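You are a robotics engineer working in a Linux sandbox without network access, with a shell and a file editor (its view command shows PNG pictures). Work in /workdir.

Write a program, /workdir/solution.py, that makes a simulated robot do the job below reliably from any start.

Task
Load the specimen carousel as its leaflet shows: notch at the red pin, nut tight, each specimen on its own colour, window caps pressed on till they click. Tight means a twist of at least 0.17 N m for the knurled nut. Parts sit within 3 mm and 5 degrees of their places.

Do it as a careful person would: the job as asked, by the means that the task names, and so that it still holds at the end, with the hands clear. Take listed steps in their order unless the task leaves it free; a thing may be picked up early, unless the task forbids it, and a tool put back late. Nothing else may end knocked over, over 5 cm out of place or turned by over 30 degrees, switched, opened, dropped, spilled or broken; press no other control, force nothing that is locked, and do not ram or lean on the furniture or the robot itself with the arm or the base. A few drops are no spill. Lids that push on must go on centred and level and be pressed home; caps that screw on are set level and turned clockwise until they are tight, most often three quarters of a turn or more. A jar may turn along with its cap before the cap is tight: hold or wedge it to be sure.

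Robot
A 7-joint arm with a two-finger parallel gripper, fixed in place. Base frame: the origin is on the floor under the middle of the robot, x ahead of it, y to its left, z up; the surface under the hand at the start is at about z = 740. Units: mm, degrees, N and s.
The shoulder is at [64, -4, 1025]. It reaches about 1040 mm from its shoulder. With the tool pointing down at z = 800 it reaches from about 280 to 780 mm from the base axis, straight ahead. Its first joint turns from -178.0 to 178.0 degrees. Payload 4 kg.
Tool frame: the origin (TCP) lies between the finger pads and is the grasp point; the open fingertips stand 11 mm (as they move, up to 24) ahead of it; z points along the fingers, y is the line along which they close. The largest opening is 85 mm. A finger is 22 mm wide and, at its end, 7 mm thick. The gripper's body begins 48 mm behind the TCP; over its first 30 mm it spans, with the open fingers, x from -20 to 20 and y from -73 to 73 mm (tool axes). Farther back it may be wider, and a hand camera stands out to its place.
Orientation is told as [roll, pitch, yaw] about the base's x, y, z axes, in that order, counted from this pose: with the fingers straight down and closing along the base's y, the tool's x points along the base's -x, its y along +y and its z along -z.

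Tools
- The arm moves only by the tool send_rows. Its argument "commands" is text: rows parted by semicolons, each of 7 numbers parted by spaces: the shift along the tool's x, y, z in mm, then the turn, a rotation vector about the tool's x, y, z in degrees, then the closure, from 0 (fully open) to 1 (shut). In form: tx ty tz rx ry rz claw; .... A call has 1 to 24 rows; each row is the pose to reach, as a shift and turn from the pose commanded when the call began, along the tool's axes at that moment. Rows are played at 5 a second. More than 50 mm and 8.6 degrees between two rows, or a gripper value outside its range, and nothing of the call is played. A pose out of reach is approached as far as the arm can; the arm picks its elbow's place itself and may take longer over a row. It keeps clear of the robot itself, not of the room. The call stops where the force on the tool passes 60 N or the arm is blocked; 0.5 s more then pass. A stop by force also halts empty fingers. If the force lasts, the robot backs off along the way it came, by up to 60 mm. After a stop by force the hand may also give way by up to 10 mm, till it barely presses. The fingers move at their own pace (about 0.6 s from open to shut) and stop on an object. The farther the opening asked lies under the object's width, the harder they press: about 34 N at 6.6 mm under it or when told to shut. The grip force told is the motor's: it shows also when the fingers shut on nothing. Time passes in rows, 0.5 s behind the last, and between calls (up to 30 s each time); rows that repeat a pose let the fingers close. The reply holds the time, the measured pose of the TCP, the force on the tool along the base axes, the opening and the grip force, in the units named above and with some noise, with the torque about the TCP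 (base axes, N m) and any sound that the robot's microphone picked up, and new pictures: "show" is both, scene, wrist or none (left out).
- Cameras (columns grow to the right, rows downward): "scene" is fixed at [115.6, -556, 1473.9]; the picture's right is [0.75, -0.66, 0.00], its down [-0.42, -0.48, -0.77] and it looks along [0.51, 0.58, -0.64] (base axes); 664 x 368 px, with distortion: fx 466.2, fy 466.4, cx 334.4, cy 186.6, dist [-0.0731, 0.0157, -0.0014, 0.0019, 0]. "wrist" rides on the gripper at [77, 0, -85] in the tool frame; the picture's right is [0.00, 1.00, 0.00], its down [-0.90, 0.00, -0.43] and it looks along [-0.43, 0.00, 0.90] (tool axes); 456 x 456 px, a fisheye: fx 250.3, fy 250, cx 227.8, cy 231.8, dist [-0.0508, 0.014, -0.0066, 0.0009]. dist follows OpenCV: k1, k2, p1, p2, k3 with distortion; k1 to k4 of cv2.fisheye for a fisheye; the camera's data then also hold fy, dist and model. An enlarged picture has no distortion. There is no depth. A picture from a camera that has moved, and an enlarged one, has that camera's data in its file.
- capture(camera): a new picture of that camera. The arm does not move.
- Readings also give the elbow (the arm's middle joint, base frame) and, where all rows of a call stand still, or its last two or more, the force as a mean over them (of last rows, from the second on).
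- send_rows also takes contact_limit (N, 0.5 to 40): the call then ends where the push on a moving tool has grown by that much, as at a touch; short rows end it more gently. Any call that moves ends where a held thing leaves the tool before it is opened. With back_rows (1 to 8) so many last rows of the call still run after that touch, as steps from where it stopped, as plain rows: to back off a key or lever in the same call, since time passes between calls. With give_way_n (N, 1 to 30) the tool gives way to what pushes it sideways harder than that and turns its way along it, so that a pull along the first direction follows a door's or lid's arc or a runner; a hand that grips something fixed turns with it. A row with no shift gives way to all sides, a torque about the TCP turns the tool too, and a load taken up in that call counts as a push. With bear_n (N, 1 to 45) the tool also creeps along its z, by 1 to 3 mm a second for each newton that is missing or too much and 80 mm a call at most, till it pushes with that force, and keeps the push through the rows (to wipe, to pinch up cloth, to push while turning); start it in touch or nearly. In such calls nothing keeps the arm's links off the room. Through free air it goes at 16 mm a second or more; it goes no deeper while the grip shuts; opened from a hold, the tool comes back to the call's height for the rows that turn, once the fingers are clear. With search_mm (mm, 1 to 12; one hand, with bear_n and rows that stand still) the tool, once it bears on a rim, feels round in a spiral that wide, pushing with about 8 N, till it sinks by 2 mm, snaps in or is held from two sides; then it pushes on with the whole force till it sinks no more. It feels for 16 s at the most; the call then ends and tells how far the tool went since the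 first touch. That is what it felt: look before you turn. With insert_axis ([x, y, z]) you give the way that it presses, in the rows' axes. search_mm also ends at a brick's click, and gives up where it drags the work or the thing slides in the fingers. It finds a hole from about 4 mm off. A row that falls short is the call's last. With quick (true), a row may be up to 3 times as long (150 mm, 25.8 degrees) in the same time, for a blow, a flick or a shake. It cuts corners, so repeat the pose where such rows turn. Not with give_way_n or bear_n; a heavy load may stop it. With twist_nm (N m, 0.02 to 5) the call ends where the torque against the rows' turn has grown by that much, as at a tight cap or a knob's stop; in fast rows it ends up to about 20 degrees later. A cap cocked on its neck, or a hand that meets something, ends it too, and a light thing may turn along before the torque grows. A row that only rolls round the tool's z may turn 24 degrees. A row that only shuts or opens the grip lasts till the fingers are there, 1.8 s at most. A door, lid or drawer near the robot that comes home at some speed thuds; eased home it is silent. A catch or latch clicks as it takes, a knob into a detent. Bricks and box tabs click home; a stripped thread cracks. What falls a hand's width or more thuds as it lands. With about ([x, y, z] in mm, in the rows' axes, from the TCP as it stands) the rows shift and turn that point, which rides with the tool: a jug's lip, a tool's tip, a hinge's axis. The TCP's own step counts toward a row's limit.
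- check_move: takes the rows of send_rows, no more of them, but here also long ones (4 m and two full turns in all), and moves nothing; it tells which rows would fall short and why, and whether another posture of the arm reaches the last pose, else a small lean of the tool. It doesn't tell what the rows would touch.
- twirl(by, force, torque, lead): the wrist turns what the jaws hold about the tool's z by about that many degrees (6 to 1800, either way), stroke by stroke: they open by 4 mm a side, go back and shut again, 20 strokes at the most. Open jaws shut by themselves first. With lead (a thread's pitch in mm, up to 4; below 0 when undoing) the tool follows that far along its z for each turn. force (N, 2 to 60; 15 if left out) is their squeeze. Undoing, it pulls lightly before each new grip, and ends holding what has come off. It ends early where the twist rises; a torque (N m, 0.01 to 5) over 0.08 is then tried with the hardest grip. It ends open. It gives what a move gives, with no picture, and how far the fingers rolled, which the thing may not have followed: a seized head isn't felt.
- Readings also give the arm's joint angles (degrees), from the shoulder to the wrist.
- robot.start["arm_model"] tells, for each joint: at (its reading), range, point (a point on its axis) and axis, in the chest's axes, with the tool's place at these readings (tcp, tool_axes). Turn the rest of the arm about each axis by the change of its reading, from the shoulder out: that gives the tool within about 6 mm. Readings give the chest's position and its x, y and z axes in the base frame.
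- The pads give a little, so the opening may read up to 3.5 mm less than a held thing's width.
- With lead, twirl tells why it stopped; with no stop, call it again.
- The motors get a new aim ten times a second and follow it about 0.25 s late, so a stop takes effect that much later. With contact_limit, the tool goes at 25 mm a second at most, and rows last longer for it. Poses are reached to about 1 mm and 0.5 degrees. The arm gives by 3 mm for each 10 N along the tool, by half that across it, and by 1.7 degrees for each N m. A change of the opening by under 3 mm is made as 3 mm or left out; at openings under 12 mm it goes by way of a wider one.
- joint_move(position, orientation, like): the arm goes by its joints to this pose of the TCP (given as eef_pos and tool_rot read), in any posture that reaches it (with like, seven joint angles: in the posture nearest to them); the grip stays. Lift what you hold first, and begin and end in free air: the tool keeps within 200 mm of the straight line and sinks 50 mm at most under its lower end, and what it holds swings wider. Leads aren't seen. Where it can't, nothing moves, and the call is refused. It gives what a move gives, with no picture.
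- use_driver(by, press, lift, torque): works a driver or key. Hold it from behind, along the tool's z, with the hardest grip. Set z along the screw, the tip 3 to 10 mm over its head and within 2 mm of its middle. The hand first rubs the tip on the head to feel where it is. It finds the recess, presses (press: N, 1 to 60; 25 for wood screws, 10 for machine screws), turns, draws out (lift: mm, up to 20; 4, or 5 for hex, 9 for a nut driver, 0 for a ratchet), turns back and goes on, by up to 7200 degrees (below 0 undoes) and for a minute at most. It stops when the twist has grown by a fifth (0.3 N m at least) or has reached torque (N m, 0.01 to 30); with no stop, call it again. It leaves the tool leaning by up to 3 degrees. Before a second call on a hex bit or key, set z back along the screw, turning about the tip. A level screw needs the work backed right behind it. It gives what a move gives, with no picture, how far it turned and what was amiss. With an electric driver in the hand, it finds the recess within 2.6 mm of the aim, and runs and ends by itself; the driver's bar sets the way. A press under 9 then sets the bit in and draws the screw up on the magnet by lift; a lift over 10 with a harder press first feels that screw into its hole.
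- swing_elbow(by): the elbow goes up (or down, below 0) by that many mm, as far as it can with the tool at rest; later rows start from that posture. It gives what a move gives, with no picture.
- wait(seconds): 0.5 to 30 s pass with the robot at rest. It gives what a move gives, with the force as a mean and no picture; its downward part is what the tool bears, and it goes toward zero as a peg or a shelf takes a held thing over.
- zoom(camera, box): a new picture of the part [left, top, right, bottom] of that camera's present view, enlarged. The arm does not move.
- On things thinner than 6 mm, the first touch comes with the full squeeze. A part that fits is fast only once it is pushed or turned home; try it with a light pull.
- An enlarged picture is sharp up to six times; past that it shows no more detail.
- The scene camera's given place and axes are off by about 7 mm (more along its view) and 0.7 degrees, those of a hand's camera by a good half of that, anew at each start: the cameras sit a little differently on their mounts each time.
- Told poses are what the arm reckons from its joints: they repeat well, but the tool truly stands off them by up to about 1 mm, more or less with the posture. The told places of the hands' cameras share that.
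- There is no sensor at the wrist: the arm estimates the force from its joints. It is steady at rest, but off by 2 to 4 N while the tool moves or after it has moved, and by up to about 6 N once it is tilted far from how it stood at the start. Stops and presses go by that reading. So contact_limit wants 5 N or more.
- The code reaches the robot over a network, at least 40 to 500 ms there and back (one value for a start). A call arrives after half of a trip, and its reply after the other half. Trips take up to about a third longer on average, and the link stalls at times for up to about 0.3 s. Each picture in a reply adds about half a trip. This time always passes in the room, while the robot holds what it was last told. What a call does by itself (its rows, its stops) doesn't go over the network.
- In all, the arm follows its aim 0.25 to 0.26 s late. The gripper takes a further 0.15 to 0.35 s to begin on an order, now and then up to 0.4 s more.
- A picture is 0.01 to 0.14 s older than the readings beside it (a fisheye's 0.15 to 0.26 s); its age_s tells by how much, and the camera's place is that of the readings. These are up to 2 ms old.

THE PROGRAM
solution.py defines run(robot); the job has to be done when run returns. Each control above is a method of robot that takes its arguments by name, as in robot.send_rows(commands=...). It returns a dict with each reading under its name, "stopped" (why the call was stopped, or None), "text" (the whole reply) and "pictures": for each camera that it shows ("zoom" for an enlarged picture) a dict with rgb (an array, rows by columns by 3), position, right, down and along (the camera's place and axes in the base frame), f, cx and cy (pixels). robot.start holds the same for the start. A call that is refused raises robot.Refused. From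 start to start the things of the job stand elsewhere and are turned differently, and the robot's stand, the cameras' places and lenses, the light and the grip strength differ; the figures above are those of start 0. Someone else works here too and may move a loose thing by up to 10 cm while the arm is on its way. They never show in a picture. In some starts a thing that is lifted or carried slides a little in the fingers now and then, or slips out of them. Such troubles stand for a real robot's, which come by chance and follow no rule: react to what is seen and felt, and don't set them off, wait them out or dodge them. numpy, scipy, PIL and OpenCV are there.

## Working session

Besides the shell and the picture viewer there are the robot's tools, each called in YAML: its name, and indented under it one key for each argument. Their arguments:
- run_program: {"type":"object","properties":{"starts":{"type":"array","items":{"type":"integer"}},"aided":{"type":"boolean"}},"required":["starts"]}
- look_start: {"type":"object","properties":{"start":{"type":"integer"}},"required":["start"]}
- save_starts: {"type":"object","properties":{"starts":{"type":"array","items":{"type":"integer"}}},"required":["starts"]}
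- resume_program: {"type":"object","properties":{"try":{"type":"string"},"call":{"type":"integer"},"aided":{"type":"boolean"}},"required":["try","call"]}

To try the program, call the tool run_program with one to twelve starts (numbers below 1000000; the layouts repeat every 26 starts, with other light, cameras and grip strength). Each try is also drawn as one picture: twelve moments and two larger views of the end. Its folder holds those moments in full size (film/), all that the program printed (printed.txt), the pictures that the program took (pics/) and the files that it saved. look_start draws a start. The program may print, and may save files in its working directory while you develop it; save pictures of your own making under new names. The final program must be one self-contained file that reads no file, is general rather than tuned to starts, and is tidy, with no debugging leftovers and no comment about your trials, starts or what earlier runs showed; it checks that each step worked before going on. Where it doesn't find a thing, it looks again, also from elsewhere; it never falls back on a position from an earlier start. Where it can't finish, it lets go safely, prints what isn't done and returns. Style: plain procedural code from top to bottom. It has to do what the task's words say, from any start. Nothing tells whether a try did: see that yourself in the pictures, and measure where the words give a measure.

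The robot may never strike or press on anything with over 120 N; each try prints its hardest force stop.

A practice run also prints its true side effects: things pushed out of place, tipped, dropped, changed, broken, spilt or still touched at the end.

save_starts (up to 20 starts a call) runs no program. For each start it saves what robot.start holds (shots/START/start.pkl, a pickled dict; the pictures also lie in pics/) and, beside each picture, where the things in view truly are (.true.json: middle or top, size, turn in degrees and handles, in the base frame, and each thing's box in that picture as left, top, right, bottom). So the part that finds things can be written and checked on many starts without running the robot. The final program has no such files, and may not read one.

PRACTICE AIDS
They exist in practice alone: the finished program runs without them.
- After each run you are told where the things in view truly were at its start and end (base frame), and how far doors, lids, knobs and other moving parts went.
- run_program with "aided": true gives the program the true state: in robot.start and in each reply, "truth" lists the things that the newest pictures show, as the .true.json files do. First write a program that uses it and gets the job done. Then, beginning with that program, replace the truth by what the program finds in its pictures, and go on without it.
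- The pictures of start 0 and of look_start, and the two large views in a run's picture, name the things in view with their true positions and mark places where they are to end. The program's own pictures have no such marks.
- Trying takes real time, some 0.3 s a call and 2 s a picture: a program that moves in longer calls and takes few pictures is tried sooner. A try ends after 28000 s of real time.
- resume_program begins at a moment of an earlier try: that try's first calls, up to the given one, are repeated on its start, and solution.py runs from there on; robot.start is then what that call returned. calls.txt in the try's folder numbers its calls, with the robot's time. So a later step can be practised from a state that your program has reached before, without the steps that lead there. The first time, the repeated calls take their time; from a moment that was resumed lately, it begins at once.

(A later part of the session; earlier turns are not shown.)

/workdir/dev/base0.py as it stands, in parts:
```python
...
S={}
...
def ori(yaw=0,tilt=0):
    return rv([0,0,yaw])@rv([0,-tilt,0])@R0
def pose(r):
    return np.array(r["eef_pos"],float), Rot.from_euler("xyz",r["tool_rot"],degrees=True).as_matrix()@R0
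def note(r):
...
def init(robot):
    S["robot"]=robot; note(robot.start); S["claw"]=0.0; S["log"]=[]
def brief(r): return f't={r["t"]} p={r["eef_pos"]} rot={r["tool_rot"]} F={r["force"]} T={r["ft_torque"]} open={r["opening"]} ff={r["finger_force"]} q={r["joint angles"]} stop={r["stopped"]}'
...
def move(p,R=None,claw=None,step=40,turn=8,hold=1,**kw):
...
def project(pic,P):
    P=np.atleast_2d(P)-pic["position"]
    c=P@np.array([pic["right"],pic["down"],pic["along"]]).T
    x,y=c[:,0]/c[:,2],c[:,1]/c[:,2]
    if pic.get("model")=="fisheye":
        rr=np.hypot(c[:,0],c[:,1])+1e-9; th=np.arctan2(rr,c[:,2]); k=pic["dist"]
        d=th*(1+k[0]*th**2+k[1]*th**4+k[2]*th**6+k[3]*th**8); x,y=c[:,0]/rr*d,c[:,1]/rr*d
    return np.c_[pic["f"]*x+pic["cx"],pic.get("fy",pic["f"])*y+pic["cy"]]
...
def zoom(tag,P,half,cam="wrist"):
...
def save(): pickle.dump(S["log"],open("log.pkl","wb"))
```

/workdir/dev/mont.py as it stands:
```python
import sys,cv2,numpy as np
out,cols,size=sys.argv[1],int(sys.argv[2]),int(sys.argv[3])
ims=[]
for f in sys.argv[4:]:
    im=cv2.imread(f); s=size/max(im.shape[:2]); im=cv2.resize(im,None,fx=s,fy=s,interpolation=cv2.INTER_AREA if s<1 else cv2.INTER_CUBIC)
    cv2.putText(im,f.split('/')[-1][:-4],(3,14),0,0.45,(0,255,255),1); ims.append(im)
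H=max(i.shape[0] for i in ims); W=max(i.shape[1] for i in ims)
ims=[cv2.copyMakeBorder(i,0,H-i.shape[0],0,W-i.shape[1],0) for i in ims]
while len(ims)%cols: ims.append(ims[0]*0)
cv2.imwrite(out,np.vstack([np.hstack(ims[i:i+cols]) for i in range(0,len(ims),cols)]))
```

```bash
cd /workdir; ls runs/005_start0; cut -c1-230 runs/005_start0/printed.txt | head -34; ls runs/005_start0/pics/*.png | xargs -n1 basename | tr '\n' ' '
```

```text
calls.txt
film
film.png
log.pkl
pics
printed.txt
solution.py
would fall short: row 2 (row 2: joint 6, 7 at its end (1 is at the shoulder); short by 394.0 mm and 0.0 degrees; no clear posture reaches the last pose from here; it does with the tool turned by [3.0, -15.0, 0.0] degrees about the
t=6.9 p=[499.9, 99.7, 999.9] rot=[-0.2, 0.3, -179.8] F=[0.7, 0.6, 0.3] T=[-0.22, 0.21, 0.1] open=85.1 ff=0.0 q=[42.0, 24.9, 43.9, 89.6, -18.0, 72.5, 4.8] stop=None
0.2 t=9.0 p=[500.0, 99.9, 999.9] rot=[-0.2, 0.3, -179.7] F=[0.6, 0.6, 0.4] T=[-0.22, 0.2, 0.08] open=68.0 ff=0.1 q=[42.0, 24.9, 43.8, 89.6, -18.0, 72.5, 4.8] stop=None
0.4 t=11.2 p=[500.0, 99.8, 999.9] rot=[-0.2, 0.3, -179.7] F=[0.5, 0.7, 0.4] T=[-0.23, 0.19, 0.09] open=51.1 ff=0.2 q=[42.0, 24.9, 43.8, 89.6, -18.0, 72.5, 4.8] stop=None
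0.6 t=13.3 p=[500.0, 99.8, 999.9] rot=[-0.2, 0.3, -179.7] F=[0.7, 0.5, 0.4] T=[-0.2, 0.23, 0.09] open=34.4 ff=0.1 q=[42.0, 24.9, 43.8, 89.6, -18.0, 72.5, 4.8] stop=None
0.7 t=16.7 p=[500.0, 99.9, 999.9] rot=[-0.2, 0.3, -179.7] F=[0.9, 0.7, 0.3] T=[-0.25, 0.26, 0.09] open=25.2 ff=0.1 q=[42.0, 24.9, 43.8, 89.6, -18.0, 72.5, 4.8] stop=None
0.8 t=18.9 p=[500.0, 99.9, 999.9] rot=[-0.2, 0.3, -179.7] F=[0.7, 0.6, 0.2] T=[-0.23, 0.22, 0.1] open=17.3 ff=0.0 q=[42.0, 24.9, 43.8, 89.6, -18.0, 72.5, 4.8] stop=None
0.85 t=21.0 p=[500.0, 99.8, 999.9] rot=[-0.2, 0.3, -179.7] F=[0.7, 0.6, 0.3] T=[-0.24, 0.22, 0.09] open=13.1 ff=0.1 q=[42.0, 24.9, 43.8, 89.6, -18.0, 72.5, 4.8] stop=None
0.9 t=24.4 p=[500.0, 99.9, 999.9] rot=[-0.2, 0.3, -179.7] F=[0.8, 0.7, 0.3] T=[-0.25, 0.25, 0.1] open=8.5 ff=0.1 q=[42.0, 24.9, 43.8, 89.6, -18.0, 72.5, 4.8] stop=None
1.0 t=26.5 p=[500.0, 99.8, 999.9] rot=[-0.2, 0.3, -179.7] F=[0.4, 0.5, 0.1] T=[-0.22, 0.17, 0.11] open=0.0 ff=27.1 q=[42.0, 24.9, 43.8, 89.6, -18.0, 72.5, 4.8] stop=None
0.0 t=30.3 p=[500.0, 99.9, 999.9] rot=[-0.2, 0.3, -179.7] F=[0.8, 0.4, 0.2] T=[-0.2, 0.24, 0.09] open=85.1 ff=0.1 q=[42.0, 24.9, 43.8, 89.6, -18.0, 72.5, 4.8] stop=None
[-0.3  0.   0. ]
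[ 0.5  0.6 -0.1]
[ 0.   0.  -0.3]
[-0.5  0.  -0.2]
[ 0.6 -0.5 -0.3]
[0.  0.1 0.9]
plate t=43.4 p=[694.2, 264.5, 841.1] rot=[0.0, 19.9, -179.8] F=[1.8, -1.0, 1.6] T=[0.19, 0.26, 0.16] open=85.1 ff=0.1 q=[44.6, 53.8, 37.4, 72.2, -30.6, 44.8, -5.9] stop=None
plate t=47.8 p=[715.1, 278.9, 840.2] rot=[0.3, -0.1, -130.0] F=[0.1, -0.8, 2.3] T=[0.3, 0.09, 0.09] open=85.1 ff=0.1 q=[27.1, 71.1, 24.5, 21.9, -22.8, 88.8, 31.8] stop=None
plate t=52.1 p=[701.1, 282.6, 839.7] rot=[0.0, 0.3, -80.2] F=[-0.6, -0.9, 0.9] T=[0.09, -0.16, -0.08] open=85.1 ff=0.0 q=[27.4, 67.3, 17.2, 30.2, -16.2, 83.6, 81.1] stop=None
plate t=56.2 p=[689.5, 276.6, 839.5] rot=[-0.1, -0.1, -39.8] F=[0.9, -0.8, 1.1] T=[0.0, 0.06, 0.08] open=85.1 ff=0.0 q=[27.2, 64.2, 12.9, 37.0, -11.7, 79.6, 120.8] stop=None
stand t=62.1 p=[664.9, 63.7, 860.8] rot=[0.2, -0.2, -89.7] F=[1.9, -0.7, 0.7] T=[0.08, 0.37, 0.09] open=85.1 ff=0.1 q=[16.9, 50.6, 23.5, 65.1, -19.2, 67.8, 96.3] stop=None
stand t=66.3 p=[673.8, 59.2, 861.3] rot=[0.2, 0.1, -135.1] F=[0.9, -1.5, -0.3] T=[0.17, 0.06, 0.04] open=85.1 ff=0.1 q=[20.2, 53.1, 33.5, 63.0, -27.8, 71.0, 56.0] stop=None
stand t=70.7 p=[647.0, 50.3, 859.7] rot=[-0.1, 24.9, -179.9] F=[1.7, -0.8, 2.5] T=[0.16, 0.54, 0.09] open=85.1 ff=0.1 q=[30.0, 39.0, 36.8, 102.2, -49.8, 26.9, 37.1] stop=None
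stand t=74.4 p=[678.4, 50.4, 860.6] rot=[0.3, -0.1, -179.7] F=[0.0, -0.4, 1.6] T=[-0.01, 0.02, 0.12] open=85.1 ff=0.3 q=[18.2, 53.5, 31.4, 61.3, -25.9, 71.5, 10.7] stop=None
stand t=78.5 p=[673.6, 40.9, 860.5] rot=[-0.2, -0.1, 135.2] F=[1.3, 0.0, 0.8] T=[-0.12, 0.2, 0.03] open=85.1 ff=0.0 q=[20.8, 54.3, 39.6, 63.3, -33.1, 72.7, -28.9] stop=None
stand t=82.7 p=[665.0, 37.3, 860.4] rot=[0.1, 0.1, 90.0] F=[0.8, -0.7, 0.7] T=[0.1, 0.19, 0.2] open=85.1 ff=0.0 q=[24.9, 55.9, 49.3, 65.9, -40.5, 74.8, -69.1] stop=None
stand t=86.0 p=[664.5, 18.9, 854.7] rot=[0.2, -15.0, 90.0] F=[1.1, 0.1, 2.0] T=[-0.13, 0.14, 0.14] open=85.1 ff=0.1 q=[12.6, 55.1, 41.3, 66.2, -48.6, 78.1, -59.0] stop=None
hold t=89.9 p=[589.9, -162.8, 848.5] rot=[0.0, 0.3, 90.3] F=[1.1, -1.4, 0.5] T=[0.01, 0.14, 0.0] open=85.1 ff=0.0 q=[8.5, 50.8, 49.0, 80.7, -39.4, 66.2, -43.9] stop=None
hold t=94.0 p=[606.5, -156.4, 849.0] rot=[-0.1, 0.0, 135.3] F=[0.6, -1.6, 0.0] T=[0.05, 0.1, 0.0] open=85.1 ff=0.0 q=[3.6, 49.2, 38.3, 76.9, -31.5, 64.5, -6.3] stop=None
hold t=98.3 p=[572.9, -139.7, 849.3] rot=[0.1, 24.9, 179.8] F=[1.2, -1.1, 2.7] T=[0.14, 0.34, 0.15] open=85.1 ff=0.0 q=[-18.0, 31.5, 3.0, 112.1, -37.9, 16.1, 54.7] stop=None
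hold t=102.1 p=[612.6, -139.5, 848.4] rot=[-0.2, 0.2, -179.9] F=[0.7, -1.2, 0.8] T=[0.07, 0.12, 0.09] open=85.1 ff=0.0 q=[-1.8, 46.7, 23.9, 76.2, -19.9, 61.0, 28.6] stop=None
hold t=106.2 p=[606.1, -123.7, 847.8] rot=[0.1, -0.2, -135.1] F=[1.4, -0.5, 1.7] T=[0.06, 0.29, -0.02] open=85.1 ff=0.1 q=[-5.4, 44.6, 13.4, 78.4, -10.8, 58.2, 65.6] stop=None
hold t=110.3 p=[589.4, -116.6, 848.5] rot=[0.0, 0.0, -89.8] F=[1.1, -0.6, 1.8] T=[0.05, 0.07, 0.18] open=85.1 ff=0.1 q=[-12.2, 42.2, 0.6, 82.3, -0.5, 55.4, 103.2] stop=None
000_scene.png 000_wrist.png 009_wrist.png 010_zoom.png 011_zoom.png 016_wrist.png 017_zoom.png 018_zoom.png 022_wrist.png 023_zoom.png 024_zoom.png 027_wrist.png 028_zoom.png 039_zoom.png 043_zoom.png 046_zoom.png 050_zoom.png 055_zoom.png 059_zoom.png 062_zoom.png 066_zoom.png 070_zoom.png 073_zoom.png 077_zoom.png 081_zoom.png 084_zoom.png 088_zoom.png 091_zoom.png 095_zoom.png 099_zoom.png 101_wrist.png 
```

```bash
cd /workdir/runs/005_start0/pics; python3 ../../../dev/mont.py ../../../pics/m.png 4 380 016_wrist.png 010_zoom.png 017_zoom.png 101_wrist.png 011_zoom.png 018_zoom.png 028_zoom.png 039_zoom.png 046_zoom.png 055_zoom.png 066_zoom.png 084_zoom.png
```

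```text
(no output)
```

View /workdir/pics/m.png

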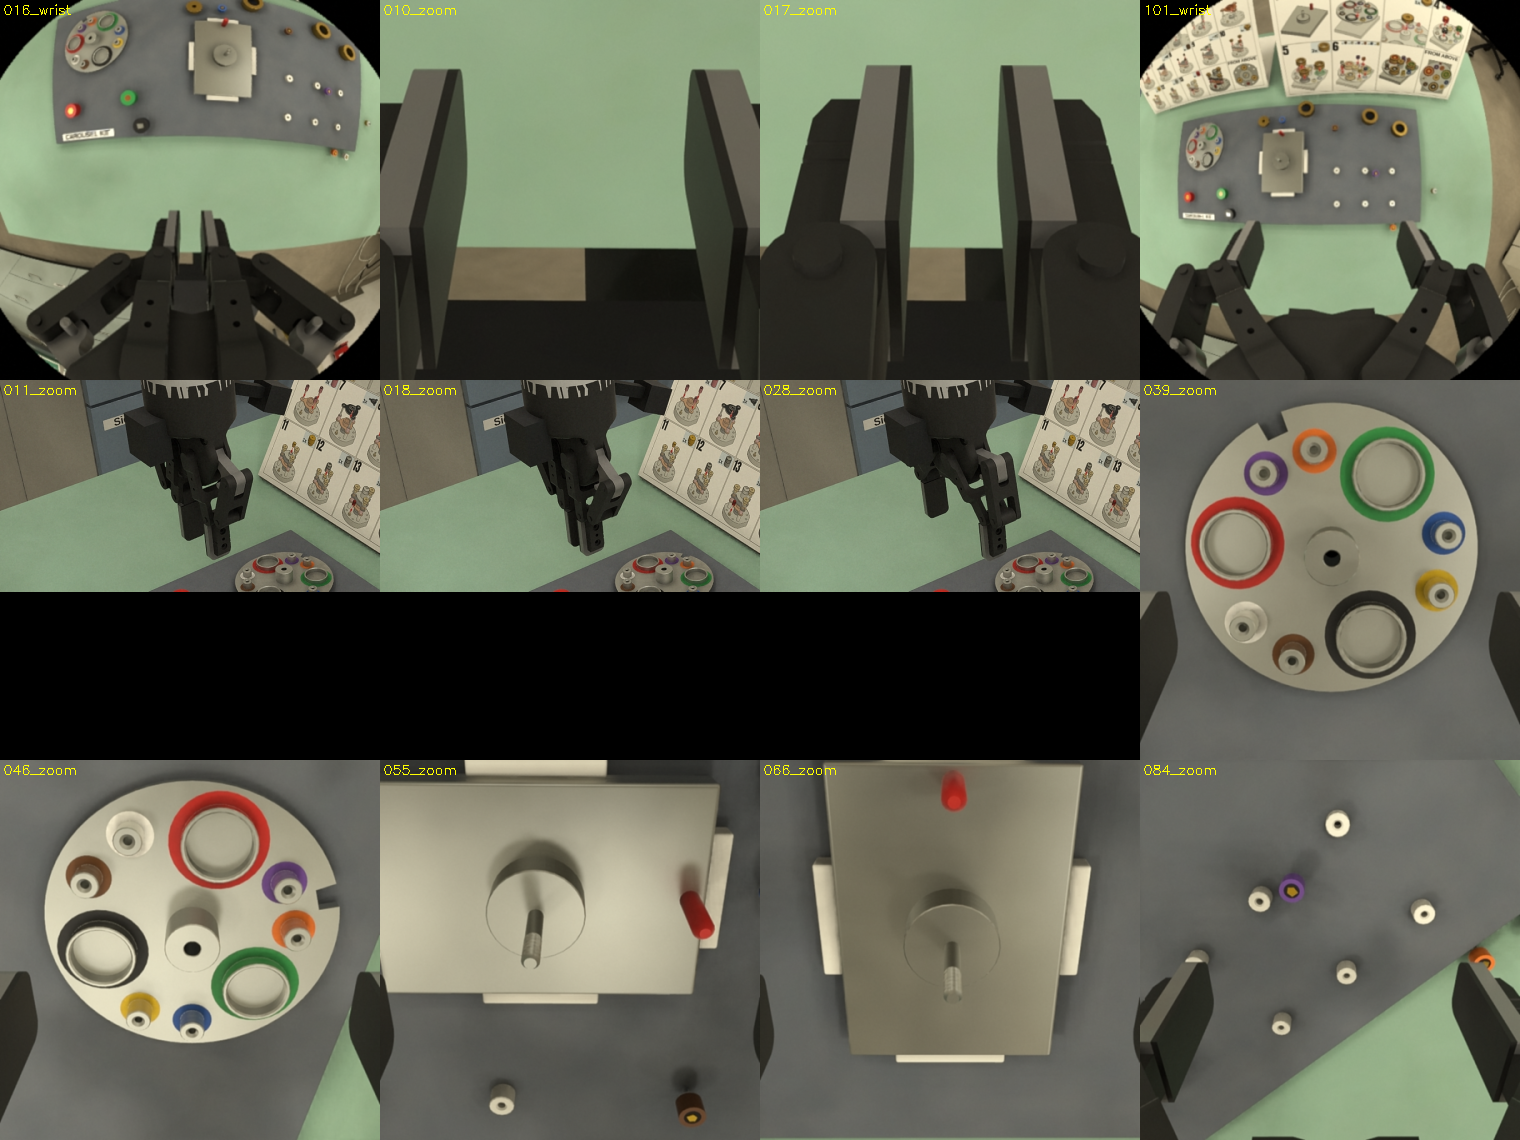

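```bash
cd /workdir; cat > dev/e3.py <<'E'
def run(robot):
    init(robot)
    sc=robot.start["pictures"]["scene"]; c=sc["position"]
    P=np.array([480,-100,1010.])
    d=P+[0,0,60]-c; d/=np.linalg.norm(d)
    z=np.array([0,0,-1.]); z-=d*(z@d); z/=np.linalg.norm(z)
    move([500,200,1000],ori(-90,0)); move([500,0,1020],ori(-180,0))
    for name,y in (("along_y",d),("along_x",np.cross(d,z))):
        best=None
        for s in (1,-1):
            R=np.c_[np.cross(s*y,z),s*y,z]
            if best is None or R[0,0]>best[0,0]: best=R
        move(P,best); r=move(P,best); print(brief(r))
        for cl in (0.0,0.6,0.85):
            move(S["p"],claw=cl,hold=4)
            zoom(name+str(cl),S["p"]+S["R"]@np.array([0,0,-60.]),75,"scene")
        zoom(name+"tip",S["p"]+S["R"]@np.array([0,0,-5.]),31,"scene")
        zoom(name+"far",S["p"]+S["R"]@np.array([0,0,-150.]),110,"scene")
    save()
E
cat dev/base0.py dev/e3.py > solution.py
```

```text
(no output)
```

run_program:
  starts: [0]

```text
start 0: the program ran to its end; ended at 32 s after 22 calls; force stops 0; side effects: none; picture: runs/006_start0/film.png
truly, at the start (base frame, mm): carousel plate middle [704.0, 265.0, 762.0], turned -65.0 degrees; polished mount middle [538.0, 178.0, 761.0], turned 94.0 degrees; polished mount middle [585.0, 197.0, 761.0], turned 151.0 degrees; polished mount middle [577.0, 305.0, 761.0], turned -90.0 degrees; tall stub middle [589.0, -298.0, 749.0], turned 36.0 degrees; tall stub middle [745.0, 52.0, 761.0], turned 23.0 degrees; tall stub middle [508.0, -190.0, 749.0], turned 45.0 degrees; tall stub middle [626.0, -146.0, 761.0], turned -4.0 degrees; tall stub middle [504.0, -227.0, 749.0], turned -170.0 degrees; tall stub middle [723.0, -62.0, 761.0], turned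 18.0 degrees; knurled nut middle [746.0, 96.0, 760.0], turned -159.0 degrees; window cap middle [770.0, 0.0, 762.0], turned 66.0 degrees; window cap middle [752.0, -138.0, 762.0], turned 79.0 degrees; window cap middle [727.0, -205.0, 762.0], turned -90.0 degrees
truly, at the end (base frame, mm): carousel plate middle [704.0, 265.0, 762.0], turned -65.0 degrees; polished mount middle [538.0, 178.0, 761.0], turned 94.0 degrees; polished mount middle [585.0, 197.0, 761.0], turned 151.0 degrees; polished mount middle [577.0, 305.0, 761.0], turned -90.0 degrees; tall stub middle [589.0, -298.0, 749.0], turned 36.0 degrees; tall stub middle [745.0, 52.0, 761.0], turned 23.0 degrees; tall stub middle [508.0, -190.0, 749.0], turned 45.0 degrees; tall stub middle [626.0, -146.0, 761.0], turned -4.0 degrees; tall stub middle [504.0, -227.0, 749.0], turned -170.0 degrees; tall stub middle [723.0, -62.0, 761.0], turned 18.0 degrees; knurled nut middle [746.0, 96.0, 760.0], turned -159.0 degrees; window cap middle [770.0, 0.0, 762.0], turned 66.0 degrees; window cap middle [752.0, -138.0, 762.0], turned 79.0 degrees; window cap middle [727.0, -205.0, 762.0], turned -90.0 degrees; loading stand middle [652.0, 50.0, 781.0], turned -90.0 degrees; carousel kit board middle [652.0, 50.0, 750.0], turned -90.0 degrees
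t=10.2 p=[479.5, -99.8, 1010.7] rot=[34.5, 0.1, 141.2] F=[0.8, 2.7, -0.6] T=[-0.39, 0.18, 0.04] open=85.1 ff=0.1 q=[34.3, 43.1, 58.9, 77.5, -3.3, 89.3, -18.2] stop=None
t=23.0 p=[480.1, -100.4, 1010.0] rot=[-0.1, -34.5, -128.5] F=[-0.1, 0.6, -0.8] T=[-0.15, 0.07, -0.12] open=12.4 ff=0.0 q=[22.7, 36.4, 33.7, 76.9, 10.1, 89.9, 58.5] stop=None
```

```bash
cd /workdir; cat > dev/side.py <<'E'
import pickle,numpy as np,cv2,sys
exec(open('dev/base0.py').read())
L=pickle.load(open('runs/006_start0/log.pkl','rb'))
def rect(e,ax,rng,zr,s,g):
    tag,pic,p,rot=e[:4]; p,R=pose({'eef_pos':p,'tool_rot':rot})
    a,z=np.meshgrid(np.arange(rng[0],rng[1],1/s),np.arange(zr[0],zr[1],1/s))
    P=p+a.reshape(-1,1)*R[:,ax]+z.reshape(-1,1)*R[:,2]
    u=project(pic,P).reshape(*a.shape,2).astype(np.float32)
    im=cv2.remap(pic['rgb'],u[...,0],u[...,1],cv2.INTER_CUBIC)
    im=(255*(im/255.)**0.6).astype(np.uint8)[:,:,::-1].copy()
    for v in range(-300,300,g):
        x=int((v-rng[0])*s); y=int((v-zr[0])*s)
        if 0<=x<im.shape[1]: im[::3,x]=(0,255,255) if v==0 else (255,255,255); cv2.putText(im,str(v),(x+1,10),0,.33,(0,0,255))
        if 0<=y<im.shape[0]: im[y,::3]=(0,255,255) if v==0 else (255,255,255); cv2.putText(im,str(v),(0,y-1),0,.33,(0,0,255))
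    return im
D={e[0]:e for e in L}
a=np.hstack([rect(D['along_y0.85'],0,(-100,130),(-200,50),2.2,20),rect(D['along_x0.85'],1,(-100,100),(-200,50),2.2,20),rect(D['along_x0.0'],1,(-100,100),(-200,50),2.2,20)])
b=np.hstack([rect(D['along_ytip'],0,(-40,40),(-55,40),5.5,10),rect(D['along_xtip'],1,(-45,45),(-55,40),5.5,10),rect(D['along_x0.6'],1,(-40,40),(-55,40),5.5,10)])
W=max(a.shape[1],b.shape[1])
cv2.imwrite('pics/m.png',np.vstack([cv2.copyMakeBorder(i,0,0,0,W-i.shape[1],0) for i in (a,b)]))
E
python3 dev/side.py
```

```text
(no output)
```

View /workdir/pics/m.png

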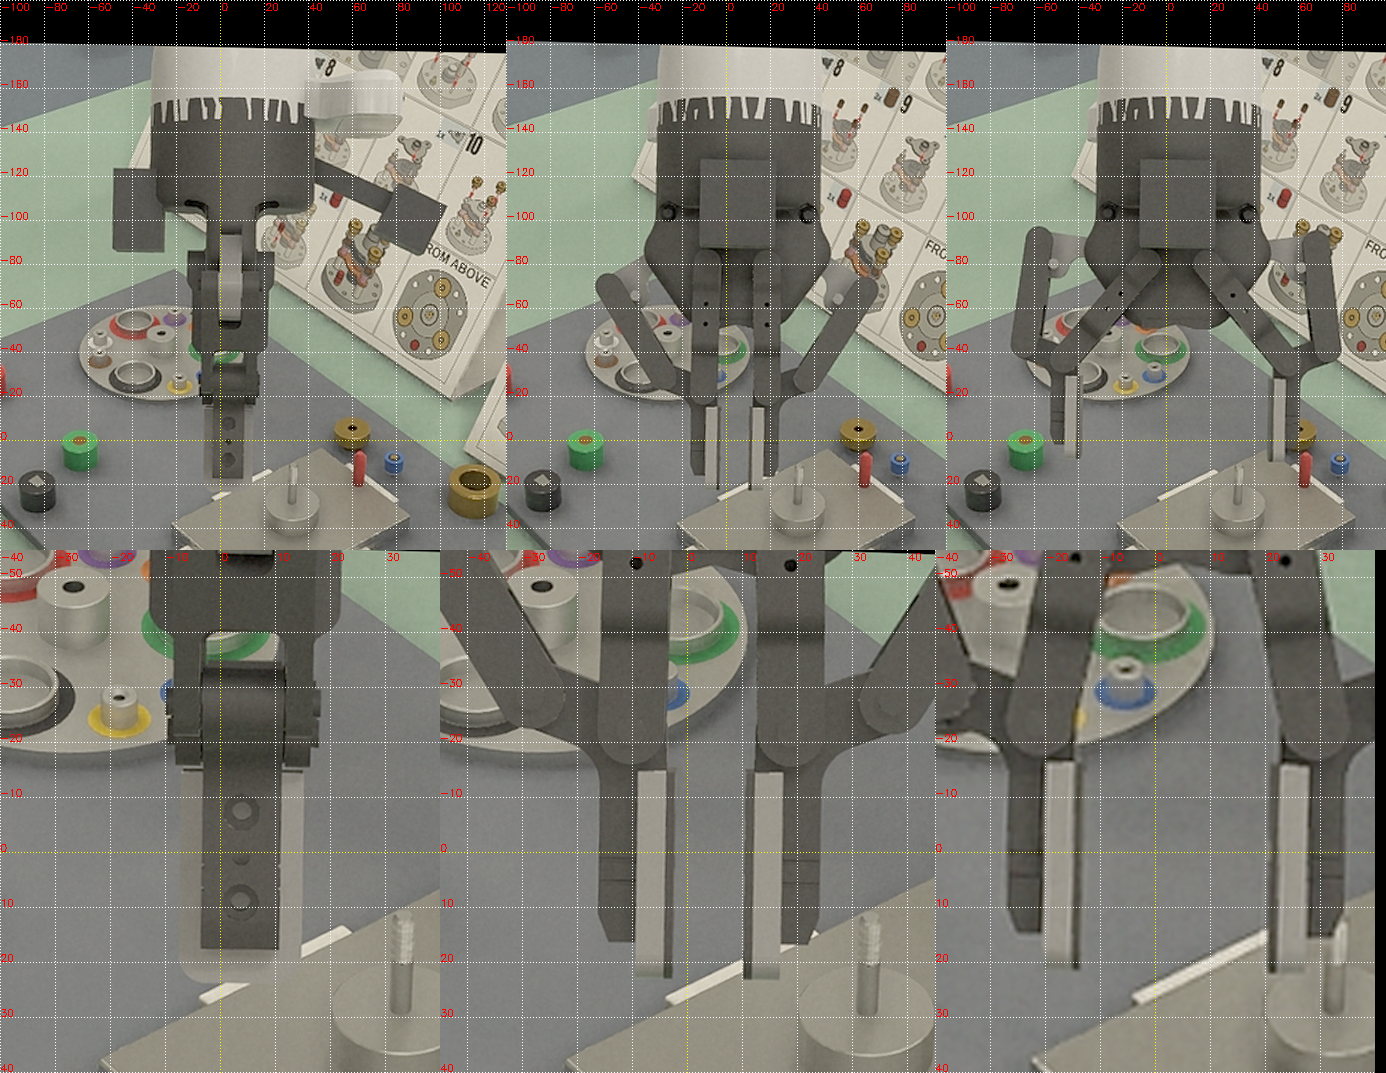

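```bash
cd /workdir
cat > dev/rect0.py <<'E'
import pickle,numpy as np,cv2,sys
exec(open('dev/base0.py').read())
L=pickle.load(open('runs/005_start0/log.pkl','rb'))
def rect(pic,c,half,z,s,g):
    x,y=np.meshgrid(np.arange(-half[0],half[0],1/s),np.arange(-half[1],half[1],1/s))
    P=np.c_[c[0]+x.ravel(),c[1]-y.ravel(),np.full(x.size,z)]
    u=project(pic,P).reshape(*x.shape,2).astype(np.float32)
    im=cv2.remap(pic['rgb'],u[...,0],u[...,1],cv2.INTER_CUBIC)[:,:,::-1].copy()
    for v in range(-400,400,g):
        X=int((v+half[0])*s); Y=int((half[1]-v)*s)
        if 0<=X<im.shape[1]: im[::4,X]=(0,255,255); cv2.putText(im,str(v),(X+1,10),0,.33,(0,0,255))
        if 0<=Y<im.shape[0]: im[Y,::4]=(0,255,255); cv2.putText(im,str(v),(0,Y-1),0,.33,(0,0,255))
    return im
pl=[e for e in L if e[0]=='plate']; st=[e for e in L if e[0]=='stand']; hi=[e for e in L if e[0]=='high']
a=rect(pl[0][1],(704,265),(70,70),757,5,10); b=rect(hi[0][1],(652,50),(210,350),752,1,50); c=rect(st[2][1],(652,50),(80,140),764,2.5,20)
cv2.imwrite('pics/m.png',np.hstack([a,b,c]))
E
python3 dev/rect0.py
```

```text
(no output)
```

View /workdir/pics/m.png

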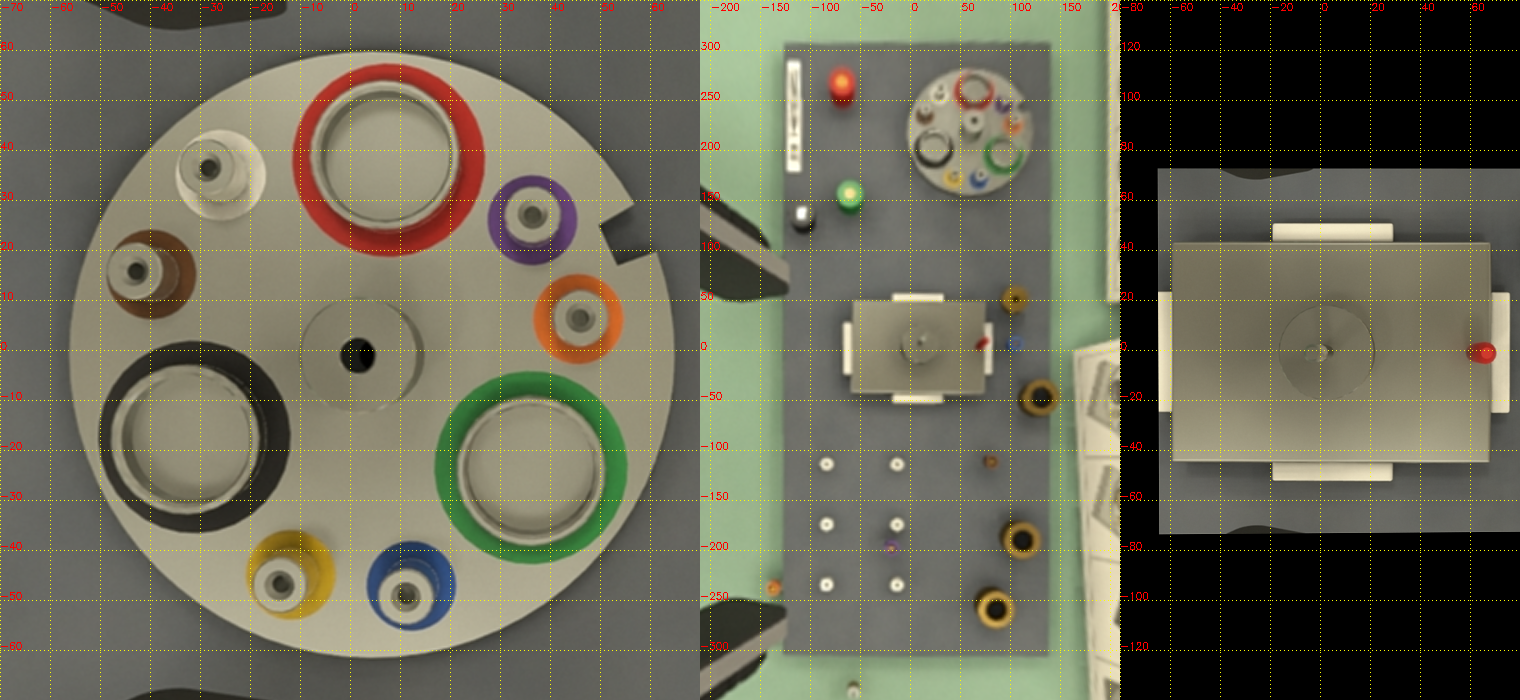

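```bash
cd /workdir; cat > dev/meas.py <<'E'
import pickle,numpy as np,cv2,sys,json,glob
from scipy.spatial.transform import Rotation as Rot
from scipy.optimize import least_squares
def rv(v): return Rot.from_rotvec(np.radians(v)).as_matrix()
def mk(pic):
    R=Rot.from_matrix(np.array([pic["right"],pic["down"],pic["along"]]).T).as_matrix()
    return dict(R=R,C=np.array(pic["position"]),f=pic["f"],c=np.array([pic["cx"],pic["cy"]]),img=cv2.GaussianBlur(pic["rgb"].astype(np.float32),(0,0),0.8),rgb=pic["rgb"])
def cam(v,g):
    return v["R"]@rv([g['rx'],g['ry'],g['rz']]), v["C"]+v["R"]@[g['tx'],g['ty'],g['tz']]
def proj(v,g,P):
    R,C=cam(v,g); c=(P-C)@R
    return c[:,:2]/c[:,2:]*v["f"]+v["c"]+g['pp']
def feats(tubes,lines,eye,n=40):
    P,T,I=[],[],[]
    a=np.arange(n)*2*np.pi/n; ring=np.c_[np.cos(a),np.sin(a),0*a]; tan=np.c_[-np.sin(a),np.cos(a),0*a]
    for k,(x,y,r,b,z0,z1) in enumerate(tubes):
        for j,(rad,z) in enumerate(((r,z1),(r,z0),(b,z1),(b,z0))):
            if rad==0 or (j%2 and z0==z1): continue
            P.append(ring*rad+[x,y,z]);T.append(tan);I+=[k*10+j]*n
        if z1!=z0:
            d=eye[:2]-[x,y]; al=np.arctan2(d[1],d[0]); be=np.arccos(min(1,r/np.hypot(*d)))
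            for s in (1,-1):
                zz=np.linspace(z0,z1,14)[1:-1]
                P.append(np.c_[0*zz+x+r*np.cos(al+s*be),0*zz+y+r*np.sin(al+s*be),zz]);T.append(np.tile([0,0,1.],(12,1)));I+=[k*10+4]*12
    for k,(p,q) in enumerate(lines):
        p,q=np.array(p,float),np.array(q,float); t=np.linspace(.1,.9,16)[:,None]
        P.append(p+(q-p)*t);T.append(np.tile((q-p)/np.linalg.norm(q-p),(16,1)));I+=[1000+k]*16
    return np.vstack(P),np.vstack(T),np.array(I)
def visible(P,eye,tubes):
    d=eye-P; d/=np.linalg.norm(d,axis=1)[:,None]
    Q=P[:,None]+d[:,None]*np.r_[0.5:6:0.5,6:60:1.5][None,:,None]
    ok=np.ones(len(P),bool)
    for x,y,r,b,z0,z1 in tubes:
        rr=np.hypot(Q[...,0]-x,Q[...,1]-y)
        ok&=~((rr<r-.1)&(rr>b+.1*(b>0)-1e-9)&(Q[...,2]>z0)&(Q[...,2]<z1)).any(1)
    return ok
def search(img,u,n,w,thr=4):
    s=np.arange(-w-1,w+1.01,0.5); q=(u[:,None]+n[:,None]*s[None,:,None]).astype(np.float32)
    pr=cv2.remap(img,q[...,0],q[...,1],cv2.INTER_CUBIC,borderMode=cv2.BORDER_REPLICATE)
    g=np.linalg.norm(pr[:,2:]-pr[:,:-2],axis=2); s=s[1:-1]
    pk=(g[:,1:-1]>g[:,:-2])&(g[:,1:-1]>=g[:,2:])
    sc=np.where(pk,g[:,1:-1]*np.exp(-(s[1:-1]/w)**2*1.0),0); k=sc.argmax(1)+1; i=np.arange(len(u))
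    a,b,c=g[i,k-1],g[i,k],g[i,k+1]
    off=s[k]+0.25*(a-c)/np.minimum(a-2*b+c,-1e-6)
    ins=(u>3).all(1)&(u<np.array(img.shape[1::-1])-4).all(1)
    return off,(sc.max(1)>thr)&ins
def solve(items,g,free,ws,prior={}):
    for w in ws:
        A=[]
        for v,fn in items:
            R,t,tubes,lines=fn(g); eye=R.T@(cam(v,g)[1]-t)
            P,T,I=feats(tubes,lines,eye); ok=visible(P,eye,tubes)
            u=proj(v,g,P@R.T+t); d=proj(v,g,(P+T*.1)@R.T+t)-u; d/=np.linalg.norm(d,axis=1)[:,None]; n=np.c_[-d[:,1],d[:,0]]
            off,good=search(v["img"],u,n,w); ok&=good
            A.append((v,fn,ok,u+n*off[:,None],n,I))
        def res(x):
            h=dict(g); h.update(zip(free,x)); out=[]
            for v,fn,ok,e,n,I in A:
                R,t,tubes,lines=fn(h); P,_,_=feats(tubes,lines,R.T@(cam(v,h)[1]-t))
                out.append(((proj(v,h,P@R.T+t)-e)*n).sum(1)[ok])
            out.append([(h[k]-m)/s for k,(m,s) in prior.items()])
            return np.concatenate(out)
        o=least_squares(res,[g[k] for k in free],loss='cauchy',f_scale=max(0.3,w/6),diff_step=None,max_nfev=8,x_scale='jac')
        g.update(zip(free,o.x))
    print('median px',np.median(np.abs(o.fun)).round(3),len(o.fun))
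    return A
def draw(items,g,out,cols=4,size=380):
    ims=[]
    for v,fn in items:
        R,t,tubes,lines=fn(g); eye=R.T@(cam(v,g)[1]-t); P,T,I=feats(tubes,lines,eye); ok=visible(P,eye,tubes)
        s=size/456; im=cv2.resize(v["rgb"],None,fx=s,fy=s,interpolation=cv2.INTER_CUBIC)[:,:,::-1].copy()
        for x,y in np.round((proj(v,g,P@R.T+t)[ok]+.5)*s-.5).astype(int):
            if 0<=x<im.shape[1] and 0<=y<im.shape[0]: im[y,x]=(255,255,0)
        ims.append(im)
    while len(ims)%cols: ims.append(ims[0]*0)
    cv2.imwrite(out,np.vstack([np.hstack(ims[i:i+cols]) for i in range(0,len(ims),cols)]))
def pol(r,a): return r*np.cos(np.radians(a)),r*np.sin(np.radians(a))
def holders(g):
    return rv([0,0,g['byaw']]),np.array([g['bx'],g['by'],g['bz']]),[(x,y,g['hr'],g['hb'],0,g['hh']) for x in(g['hx0'],g['hx0']+70) for y in(g['hy0'],g['hy0']-60,g['hy0']-120)],[]
def plate(g):
    z=g['pt']
    tubes=[(0,0,g['pr'],0,0,z),(0,0,g['hubr'],g['hubb'],z,g['hubz'])]
    for a in (60,180,300): tubes+=[(*pol(g['WR'],a),g['wpr'],0,z,z),(*pol(g['WR'],a),g['wr'],g['wb'],z,g['wz'])]
    for a in (15,-15,105,135,225,255):
        a0=round(a/120)*120; a=a0+np.sign(a-a0)*g['SA']
        tubes+=[(*pol(g['SR'],a),g['spr'],0,z,z),(*pol(g['SR'],a),g['sr'],g['sb'],z,g['sz'])]
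    w,d=g['nw'],g['nd']
    return rv([0,0,g['pyaw']]),np.array([g['px'],g['py'],g['pz']]),tubes,[((d,w,z),(61,w,z)),((d,-w,z),(61,-w,z)),((d,-w,z),(d,w,z))]
def stand(g):
    z=g['st']; a,b=g['sa'],g['sb2']
    tubes=[(0,0,g['bor'],0,z,g['boz']),(0,0,g['spr2'],0,g['boz'],g['spz']),(g['pinx'],0,g['pinr'],0,z,g['pinz'])]
    return rv([0,0,g['syaw']]),np.array([g['sx'],g['sy'],752]),tubes,[((-a,-b,z),(a,-b,z)),((-a,b,z),(a,b,z)),((-a,-b,z),(-a,b,z)),((a,-b,z),(a,b,z))]
if __name__=="__main__":
    L=pickle.load(open('runs/005_start0/log.pkl','rb'))
    V={t:[mk(e[1]) for e in L if e[0]==t] for t in('plate','stand','hold')}
    g=dict(rx=0,ry=0,rz=0,tx=0,ty=0,tz=0,pp=0,bx=652,by=50,bz=752,byaw=0,hr=5.5,hb=2,hh=8,hx0=-90,hy0=-115,
      px=704,py=265,pz=752,pyaw=25,pt=4,pr=62,hubr=11,hubb=3.3,hubz=21,WR=40,wpr=19.5,wr=14.8,wb=13,wz=9,SA=15,SR=46,spr=9,sr=5.5,sb=2,sz=12,nw=5,nd=53,
      sx=652,sy=50,syaw=0,st=12,sa=65,sb2=45,bor=18,boz=28,spr2=3,spz=59,pinx=59,pinr=4,pinz=40)
    cp=['rx','ry','rz','tx','ty','tz']
    H=[(v,holders) for v in V['hold']]; Pl=[(v,plate) for v in V['plate']]; St=[(v,stand) for v in V['stand']]
    for ang in (0,):
        solve(H+Pl,g,['tx','ty','tz'],[25,18,12])
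    solve(H+Pl,g,cp+['bx','by','byaw','px','py','pyaw'],[10,8,5,3])
    print({k:round(float(g[k]),2) for k in cp+['bx','by','byaw','px','py','pyaw']})
    pickle.dump(g,open('dev/g.pkl','wb'))
    draw(H[:4]+Pl+St[:4],g,'pics/m.png')
E
python3 dev/meas.py
```

```text
median px 2.481 11825
median px 0.783 10582
{'rx': -0.49, 'ry': 0.45, 'rz': -0.92, 'tx': -1.91, 'ty': 2.22, 'tz': -3.12, 'bx': 649.45, 'by': 50.18, 'byaw': 0.85, 'px': 704.0, 'py': 264.18, 'pyaw': 25.8}
```

View /workdir/pics/m.png

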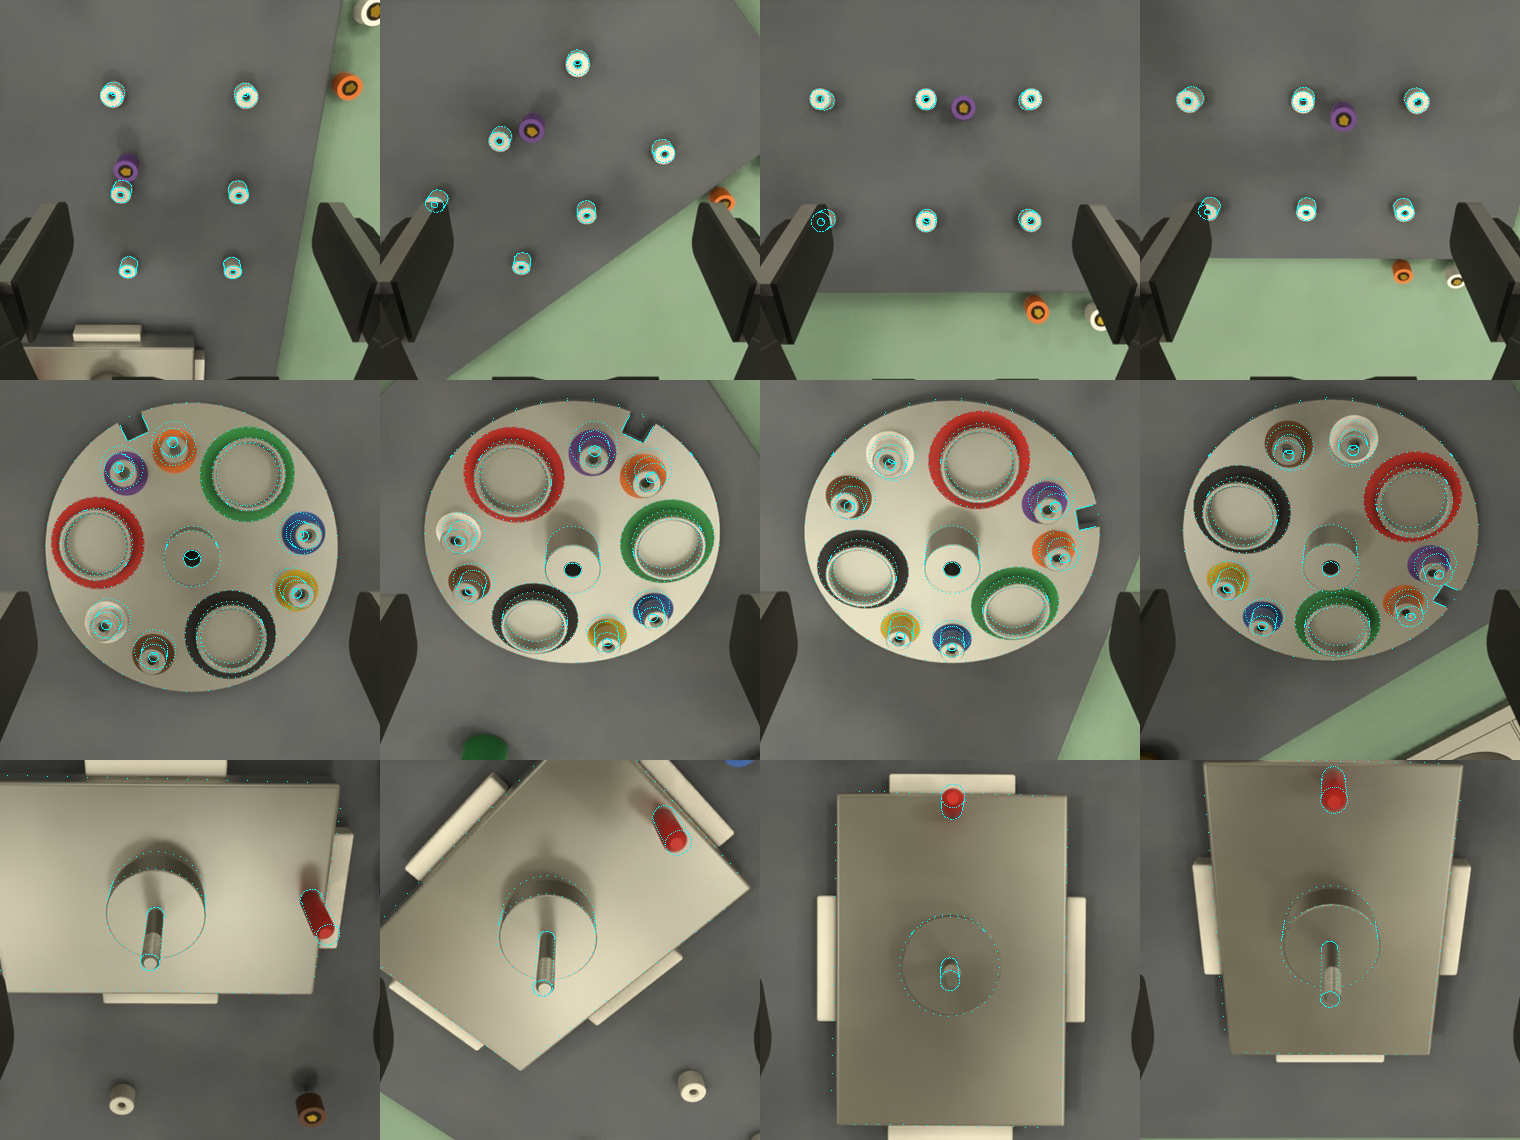

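```bash
cd /workdir; cat > dev/meas2.py <<'E'
exec(open('dev/meas.py').read().split('if __name__')[0])
L=pickle.load(open('runs/005_start0/log.pkl','rb'))
V={t:[mk(e[1]) for e in L if e[0]==t] for t in('plate','stand','hold')}
g=pickle.load(open('dev/g.pkl','rb'))
def plate(g):
    z=g['pt']
    tubes=[(0,0,g['pr'],0,0,z),(0,0,g['hubr'],g['hubb'],z,g['hubz'])]
    for a in (60,180,300): tubes+=[(*pol(g['WR'],a),g['wpr'],0,z,z),(*pol(g['WR'],a),g['wr'],g['wb'],z,g['wz'])]
    for k in range(6):
        c=pol(g['SR%d'%k],g['SA%d'%k]); tubes+=[(*c,g['spr'],0,z,z),(*c,g['sr'],g['sb'],z,g['sz'])]
    w,d=g['nw'],g['nd']
    return rv([0,0,g['pyaw']]),np.array([g['px'],g['py'],g['pz']]),tubes,[((d,w,z),(61,w,z)),((d,-w,z),(61,-w,z)),((d,-w,z),(d,w,z))]
for k,a in enumerate((15,-15,105,135,225,255)): g['SA%d'%k]=a; g['SR%d'%k]=43 if k<2 else 47
cp=['rx','ry','rz','tx','ty','tz']
H=[(v,holders) for v in V['hold']]; Pl=[(v,plate) for v in V['plate']]; St=[(v,stand) for v in V['stand']]
def show(keys): print({k:round(float(g[k]),2) for k in keys})
sk=['SA%d'%k for k in range(6)]+['SR%d'%k for k in range(6)]
pk=['px','py','pyaw','pt','hubr','hubb','hubz','WR','wpr','wr','wb','wz','spr','sr','sb','sz','nw','nd','pr']
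solve(Pl,g,sk,[6,4]); solve(Pl,g,sk+pk,[4,3]); show(sk+pk)
hk=['bx','by','byaw','hr','hb','hh']
tk=['sx','sy','syaw','st','sa','sb2','bor','boz','spr2','spz','pinx','pinr','pinz']
solve(St,g,tk,[8,5,3]);show(tk)
solve(H,g,hk,[4,3]);show(hk)
solve(H+Pl+St,g,cp+hk+['px','py','pyaw','pt','hubz','wz','sz','sx','sy','syaw','st','boz','spz'],[3,2.5])
show(cp+hk+['px','py','pyaw','pt','hubz','wz','sz','sx','sy','syaw','st','boz','spz'])
solve(Pl,g,sk+pk,[2.5,2]); show(sk+pk)
solve(St,g,tk,[3,2]);show(tk)
for nm,it,ks in(('pl',Pl,['px','py','pz']),('h',H,['bx','by','bz']),('st',St,['sx','sy'])):
  for i in it:
    h=dict(g); solve([i],h,ks,[3,2]); print(nm,[round(h[k]-g[k],2) for k in ks])
pickle.dump(g,open('dev/g2.pkl','wb'))
draw(Pl[:3]+St[:3],g,'pics/m.png',3,500)
E
time python3 dev/meas2.py | grep -v median
```

```text
{'SA0': 14.99, 'SA1': -14.99, 'SA2': 104.89, 'SA3': 134.92, 'SA4': 224.99, 'SA5': 254.97, 'SR0': 42.9, 'SR1': 42.92, 'SR2': 47.9, 'SR3': 47.86, 'SR4': 47.86, 'SR5': 47.85, 'px': 703.96, 'py': 264.24, 'pyaw': 25.85, 'pt': 4.51, 'hubr': 10.94, 'hubb': 3.32, 'hubz': 20.26, 'WR': 39.9, 'wpr': 19.67, 'wr': 14.68, 'wb': 12.76, 'wz': 10.05, 'spr': 9.14, 'sr': 5.42, 'sb': 1.71, 'sz': 12.28, 'nw': 43.86, 'nd': 542062567.47, 'pr': 61.87}
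{'sx': 652.0, 'sy': 49.09, 'syaw': 0.86, 'st': 13.27, 'sa': 64.46, 'sb2': 44.35, 'bor': 17.86, 'boz': 27.54, 'spr2': 2.86, 'spz': 57.55, 'pinx': 58.33, 'pinr': 3.88, 'pinz': 36.29}
{'bx': 649.33, 'by': 50.14, 'byaw': 0.83, 'hr': 5.91, 'hb': 1.79, 'hh': 7.87}
{'rx': -0.42, 'ry': 0.44, 'rz': -0.34, 'tx': -1.77, 'ty': 2.48, 'tz': -3.46, 'bx': 651.24, 'by': 49.55, 'byaw': 0.25, 'hr': 5.92, 'hb': 1.79, 'hh': 7.98, 'px': 703.95, 'py': 264.26, 'pyaw': 25.27, 'pt': 4.71, 'hubz': 20.5, 'wz': 10.26, 'sz': 12.47, 'sx': 652.02, 'sy': 49.23, 'syaw': 0.28, 'st': 13.41, 'boz': 27.79, 'spz': 57.74}
{'SA0': 15.02, 'SA1': -14.99, 'SA2': 104.97, 'SA3': 134.95, 'SA4': 225.01, 'SA5': 254.98, 'SR0': 42.93, 'SR1': 42.95, 'SR2': 47.94, 'SR3': 47.9, 'SR4': 47.87, 'SR5': 47.9, 'px': 703.95, 'py': 264.25, 'pyaw': 25.25, 'pt': 4.7, 'hubr': 10.99, 'hubb': 3.34, 'hubz': 20.5, 'WR': 39.94, 'wpr': 19.68, 'wr': 14.71, 'wb': 12.71, 'wz': 10.22, 'spr': 9.15, 'sr': 5.45, 'sb': 1.7, 'sz': 12.42, 'nw': -468803300238.1, 'nd': 1119436738041.95, 'pr': 61.93}
{'sx': 652.0, 'sy': 49.24, 'syaw': 0.27, 'st': 13.3, 'sa': 64.55, 'sb2': 44.43, 'bor': 17.95, 'boz': 27.69, 'spr2': 2.87, 'spz': 57.7, 'pinx': 58.4, 'pinr': 3.86, 'pinz': 36.48}
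pl [np.float64(-0.01), np.float64(-0.02), np.float64(0.02)]
pl [np.float64(0.0), np.float64(-0.05), np.float64(0.06)]
pl [np.float64(0.02), np.float64(0.03), np.float64(0.09)]
pl [np.float64(0.07), np.float64(0.04), np.float64(-0.36)]
h [np.float64(0.13), np.float64(0.1), np.float64(-0.48)]
h [np.float64(-0.08), np.float64(0.36), np.float64(-0.24)]
h [np.float64(0.01), np.float64(-0.04), np.float64(-0.13)]
h [np.float64(-0.1), np.float64(0.05), np.float64(-0.21)]
h [np.float64(-0.19), np.float64(-0.02), np.float64(-0.16)]
h [np.float64(-0.01), np.float64(-0.25), np.float64(-0.29)]
st [np.float64(-0.02), np.float64(0.04)]
st [np.float64(-0.04), np.float64(-0.05)]
st [np.float64(-0.03), np.float64(0.05)]
st [np.float64(-0.09), np.float64(0.05)]
st [np.float64(-0.13), np.float64(-0.09)]
st [np.float64(0.1), np.float64(-0.03)]
st [np.float64(0.07), np.float64(-0.1)]
real	0m13.071s
user	0m18.934s
sys	0m0.209s
```

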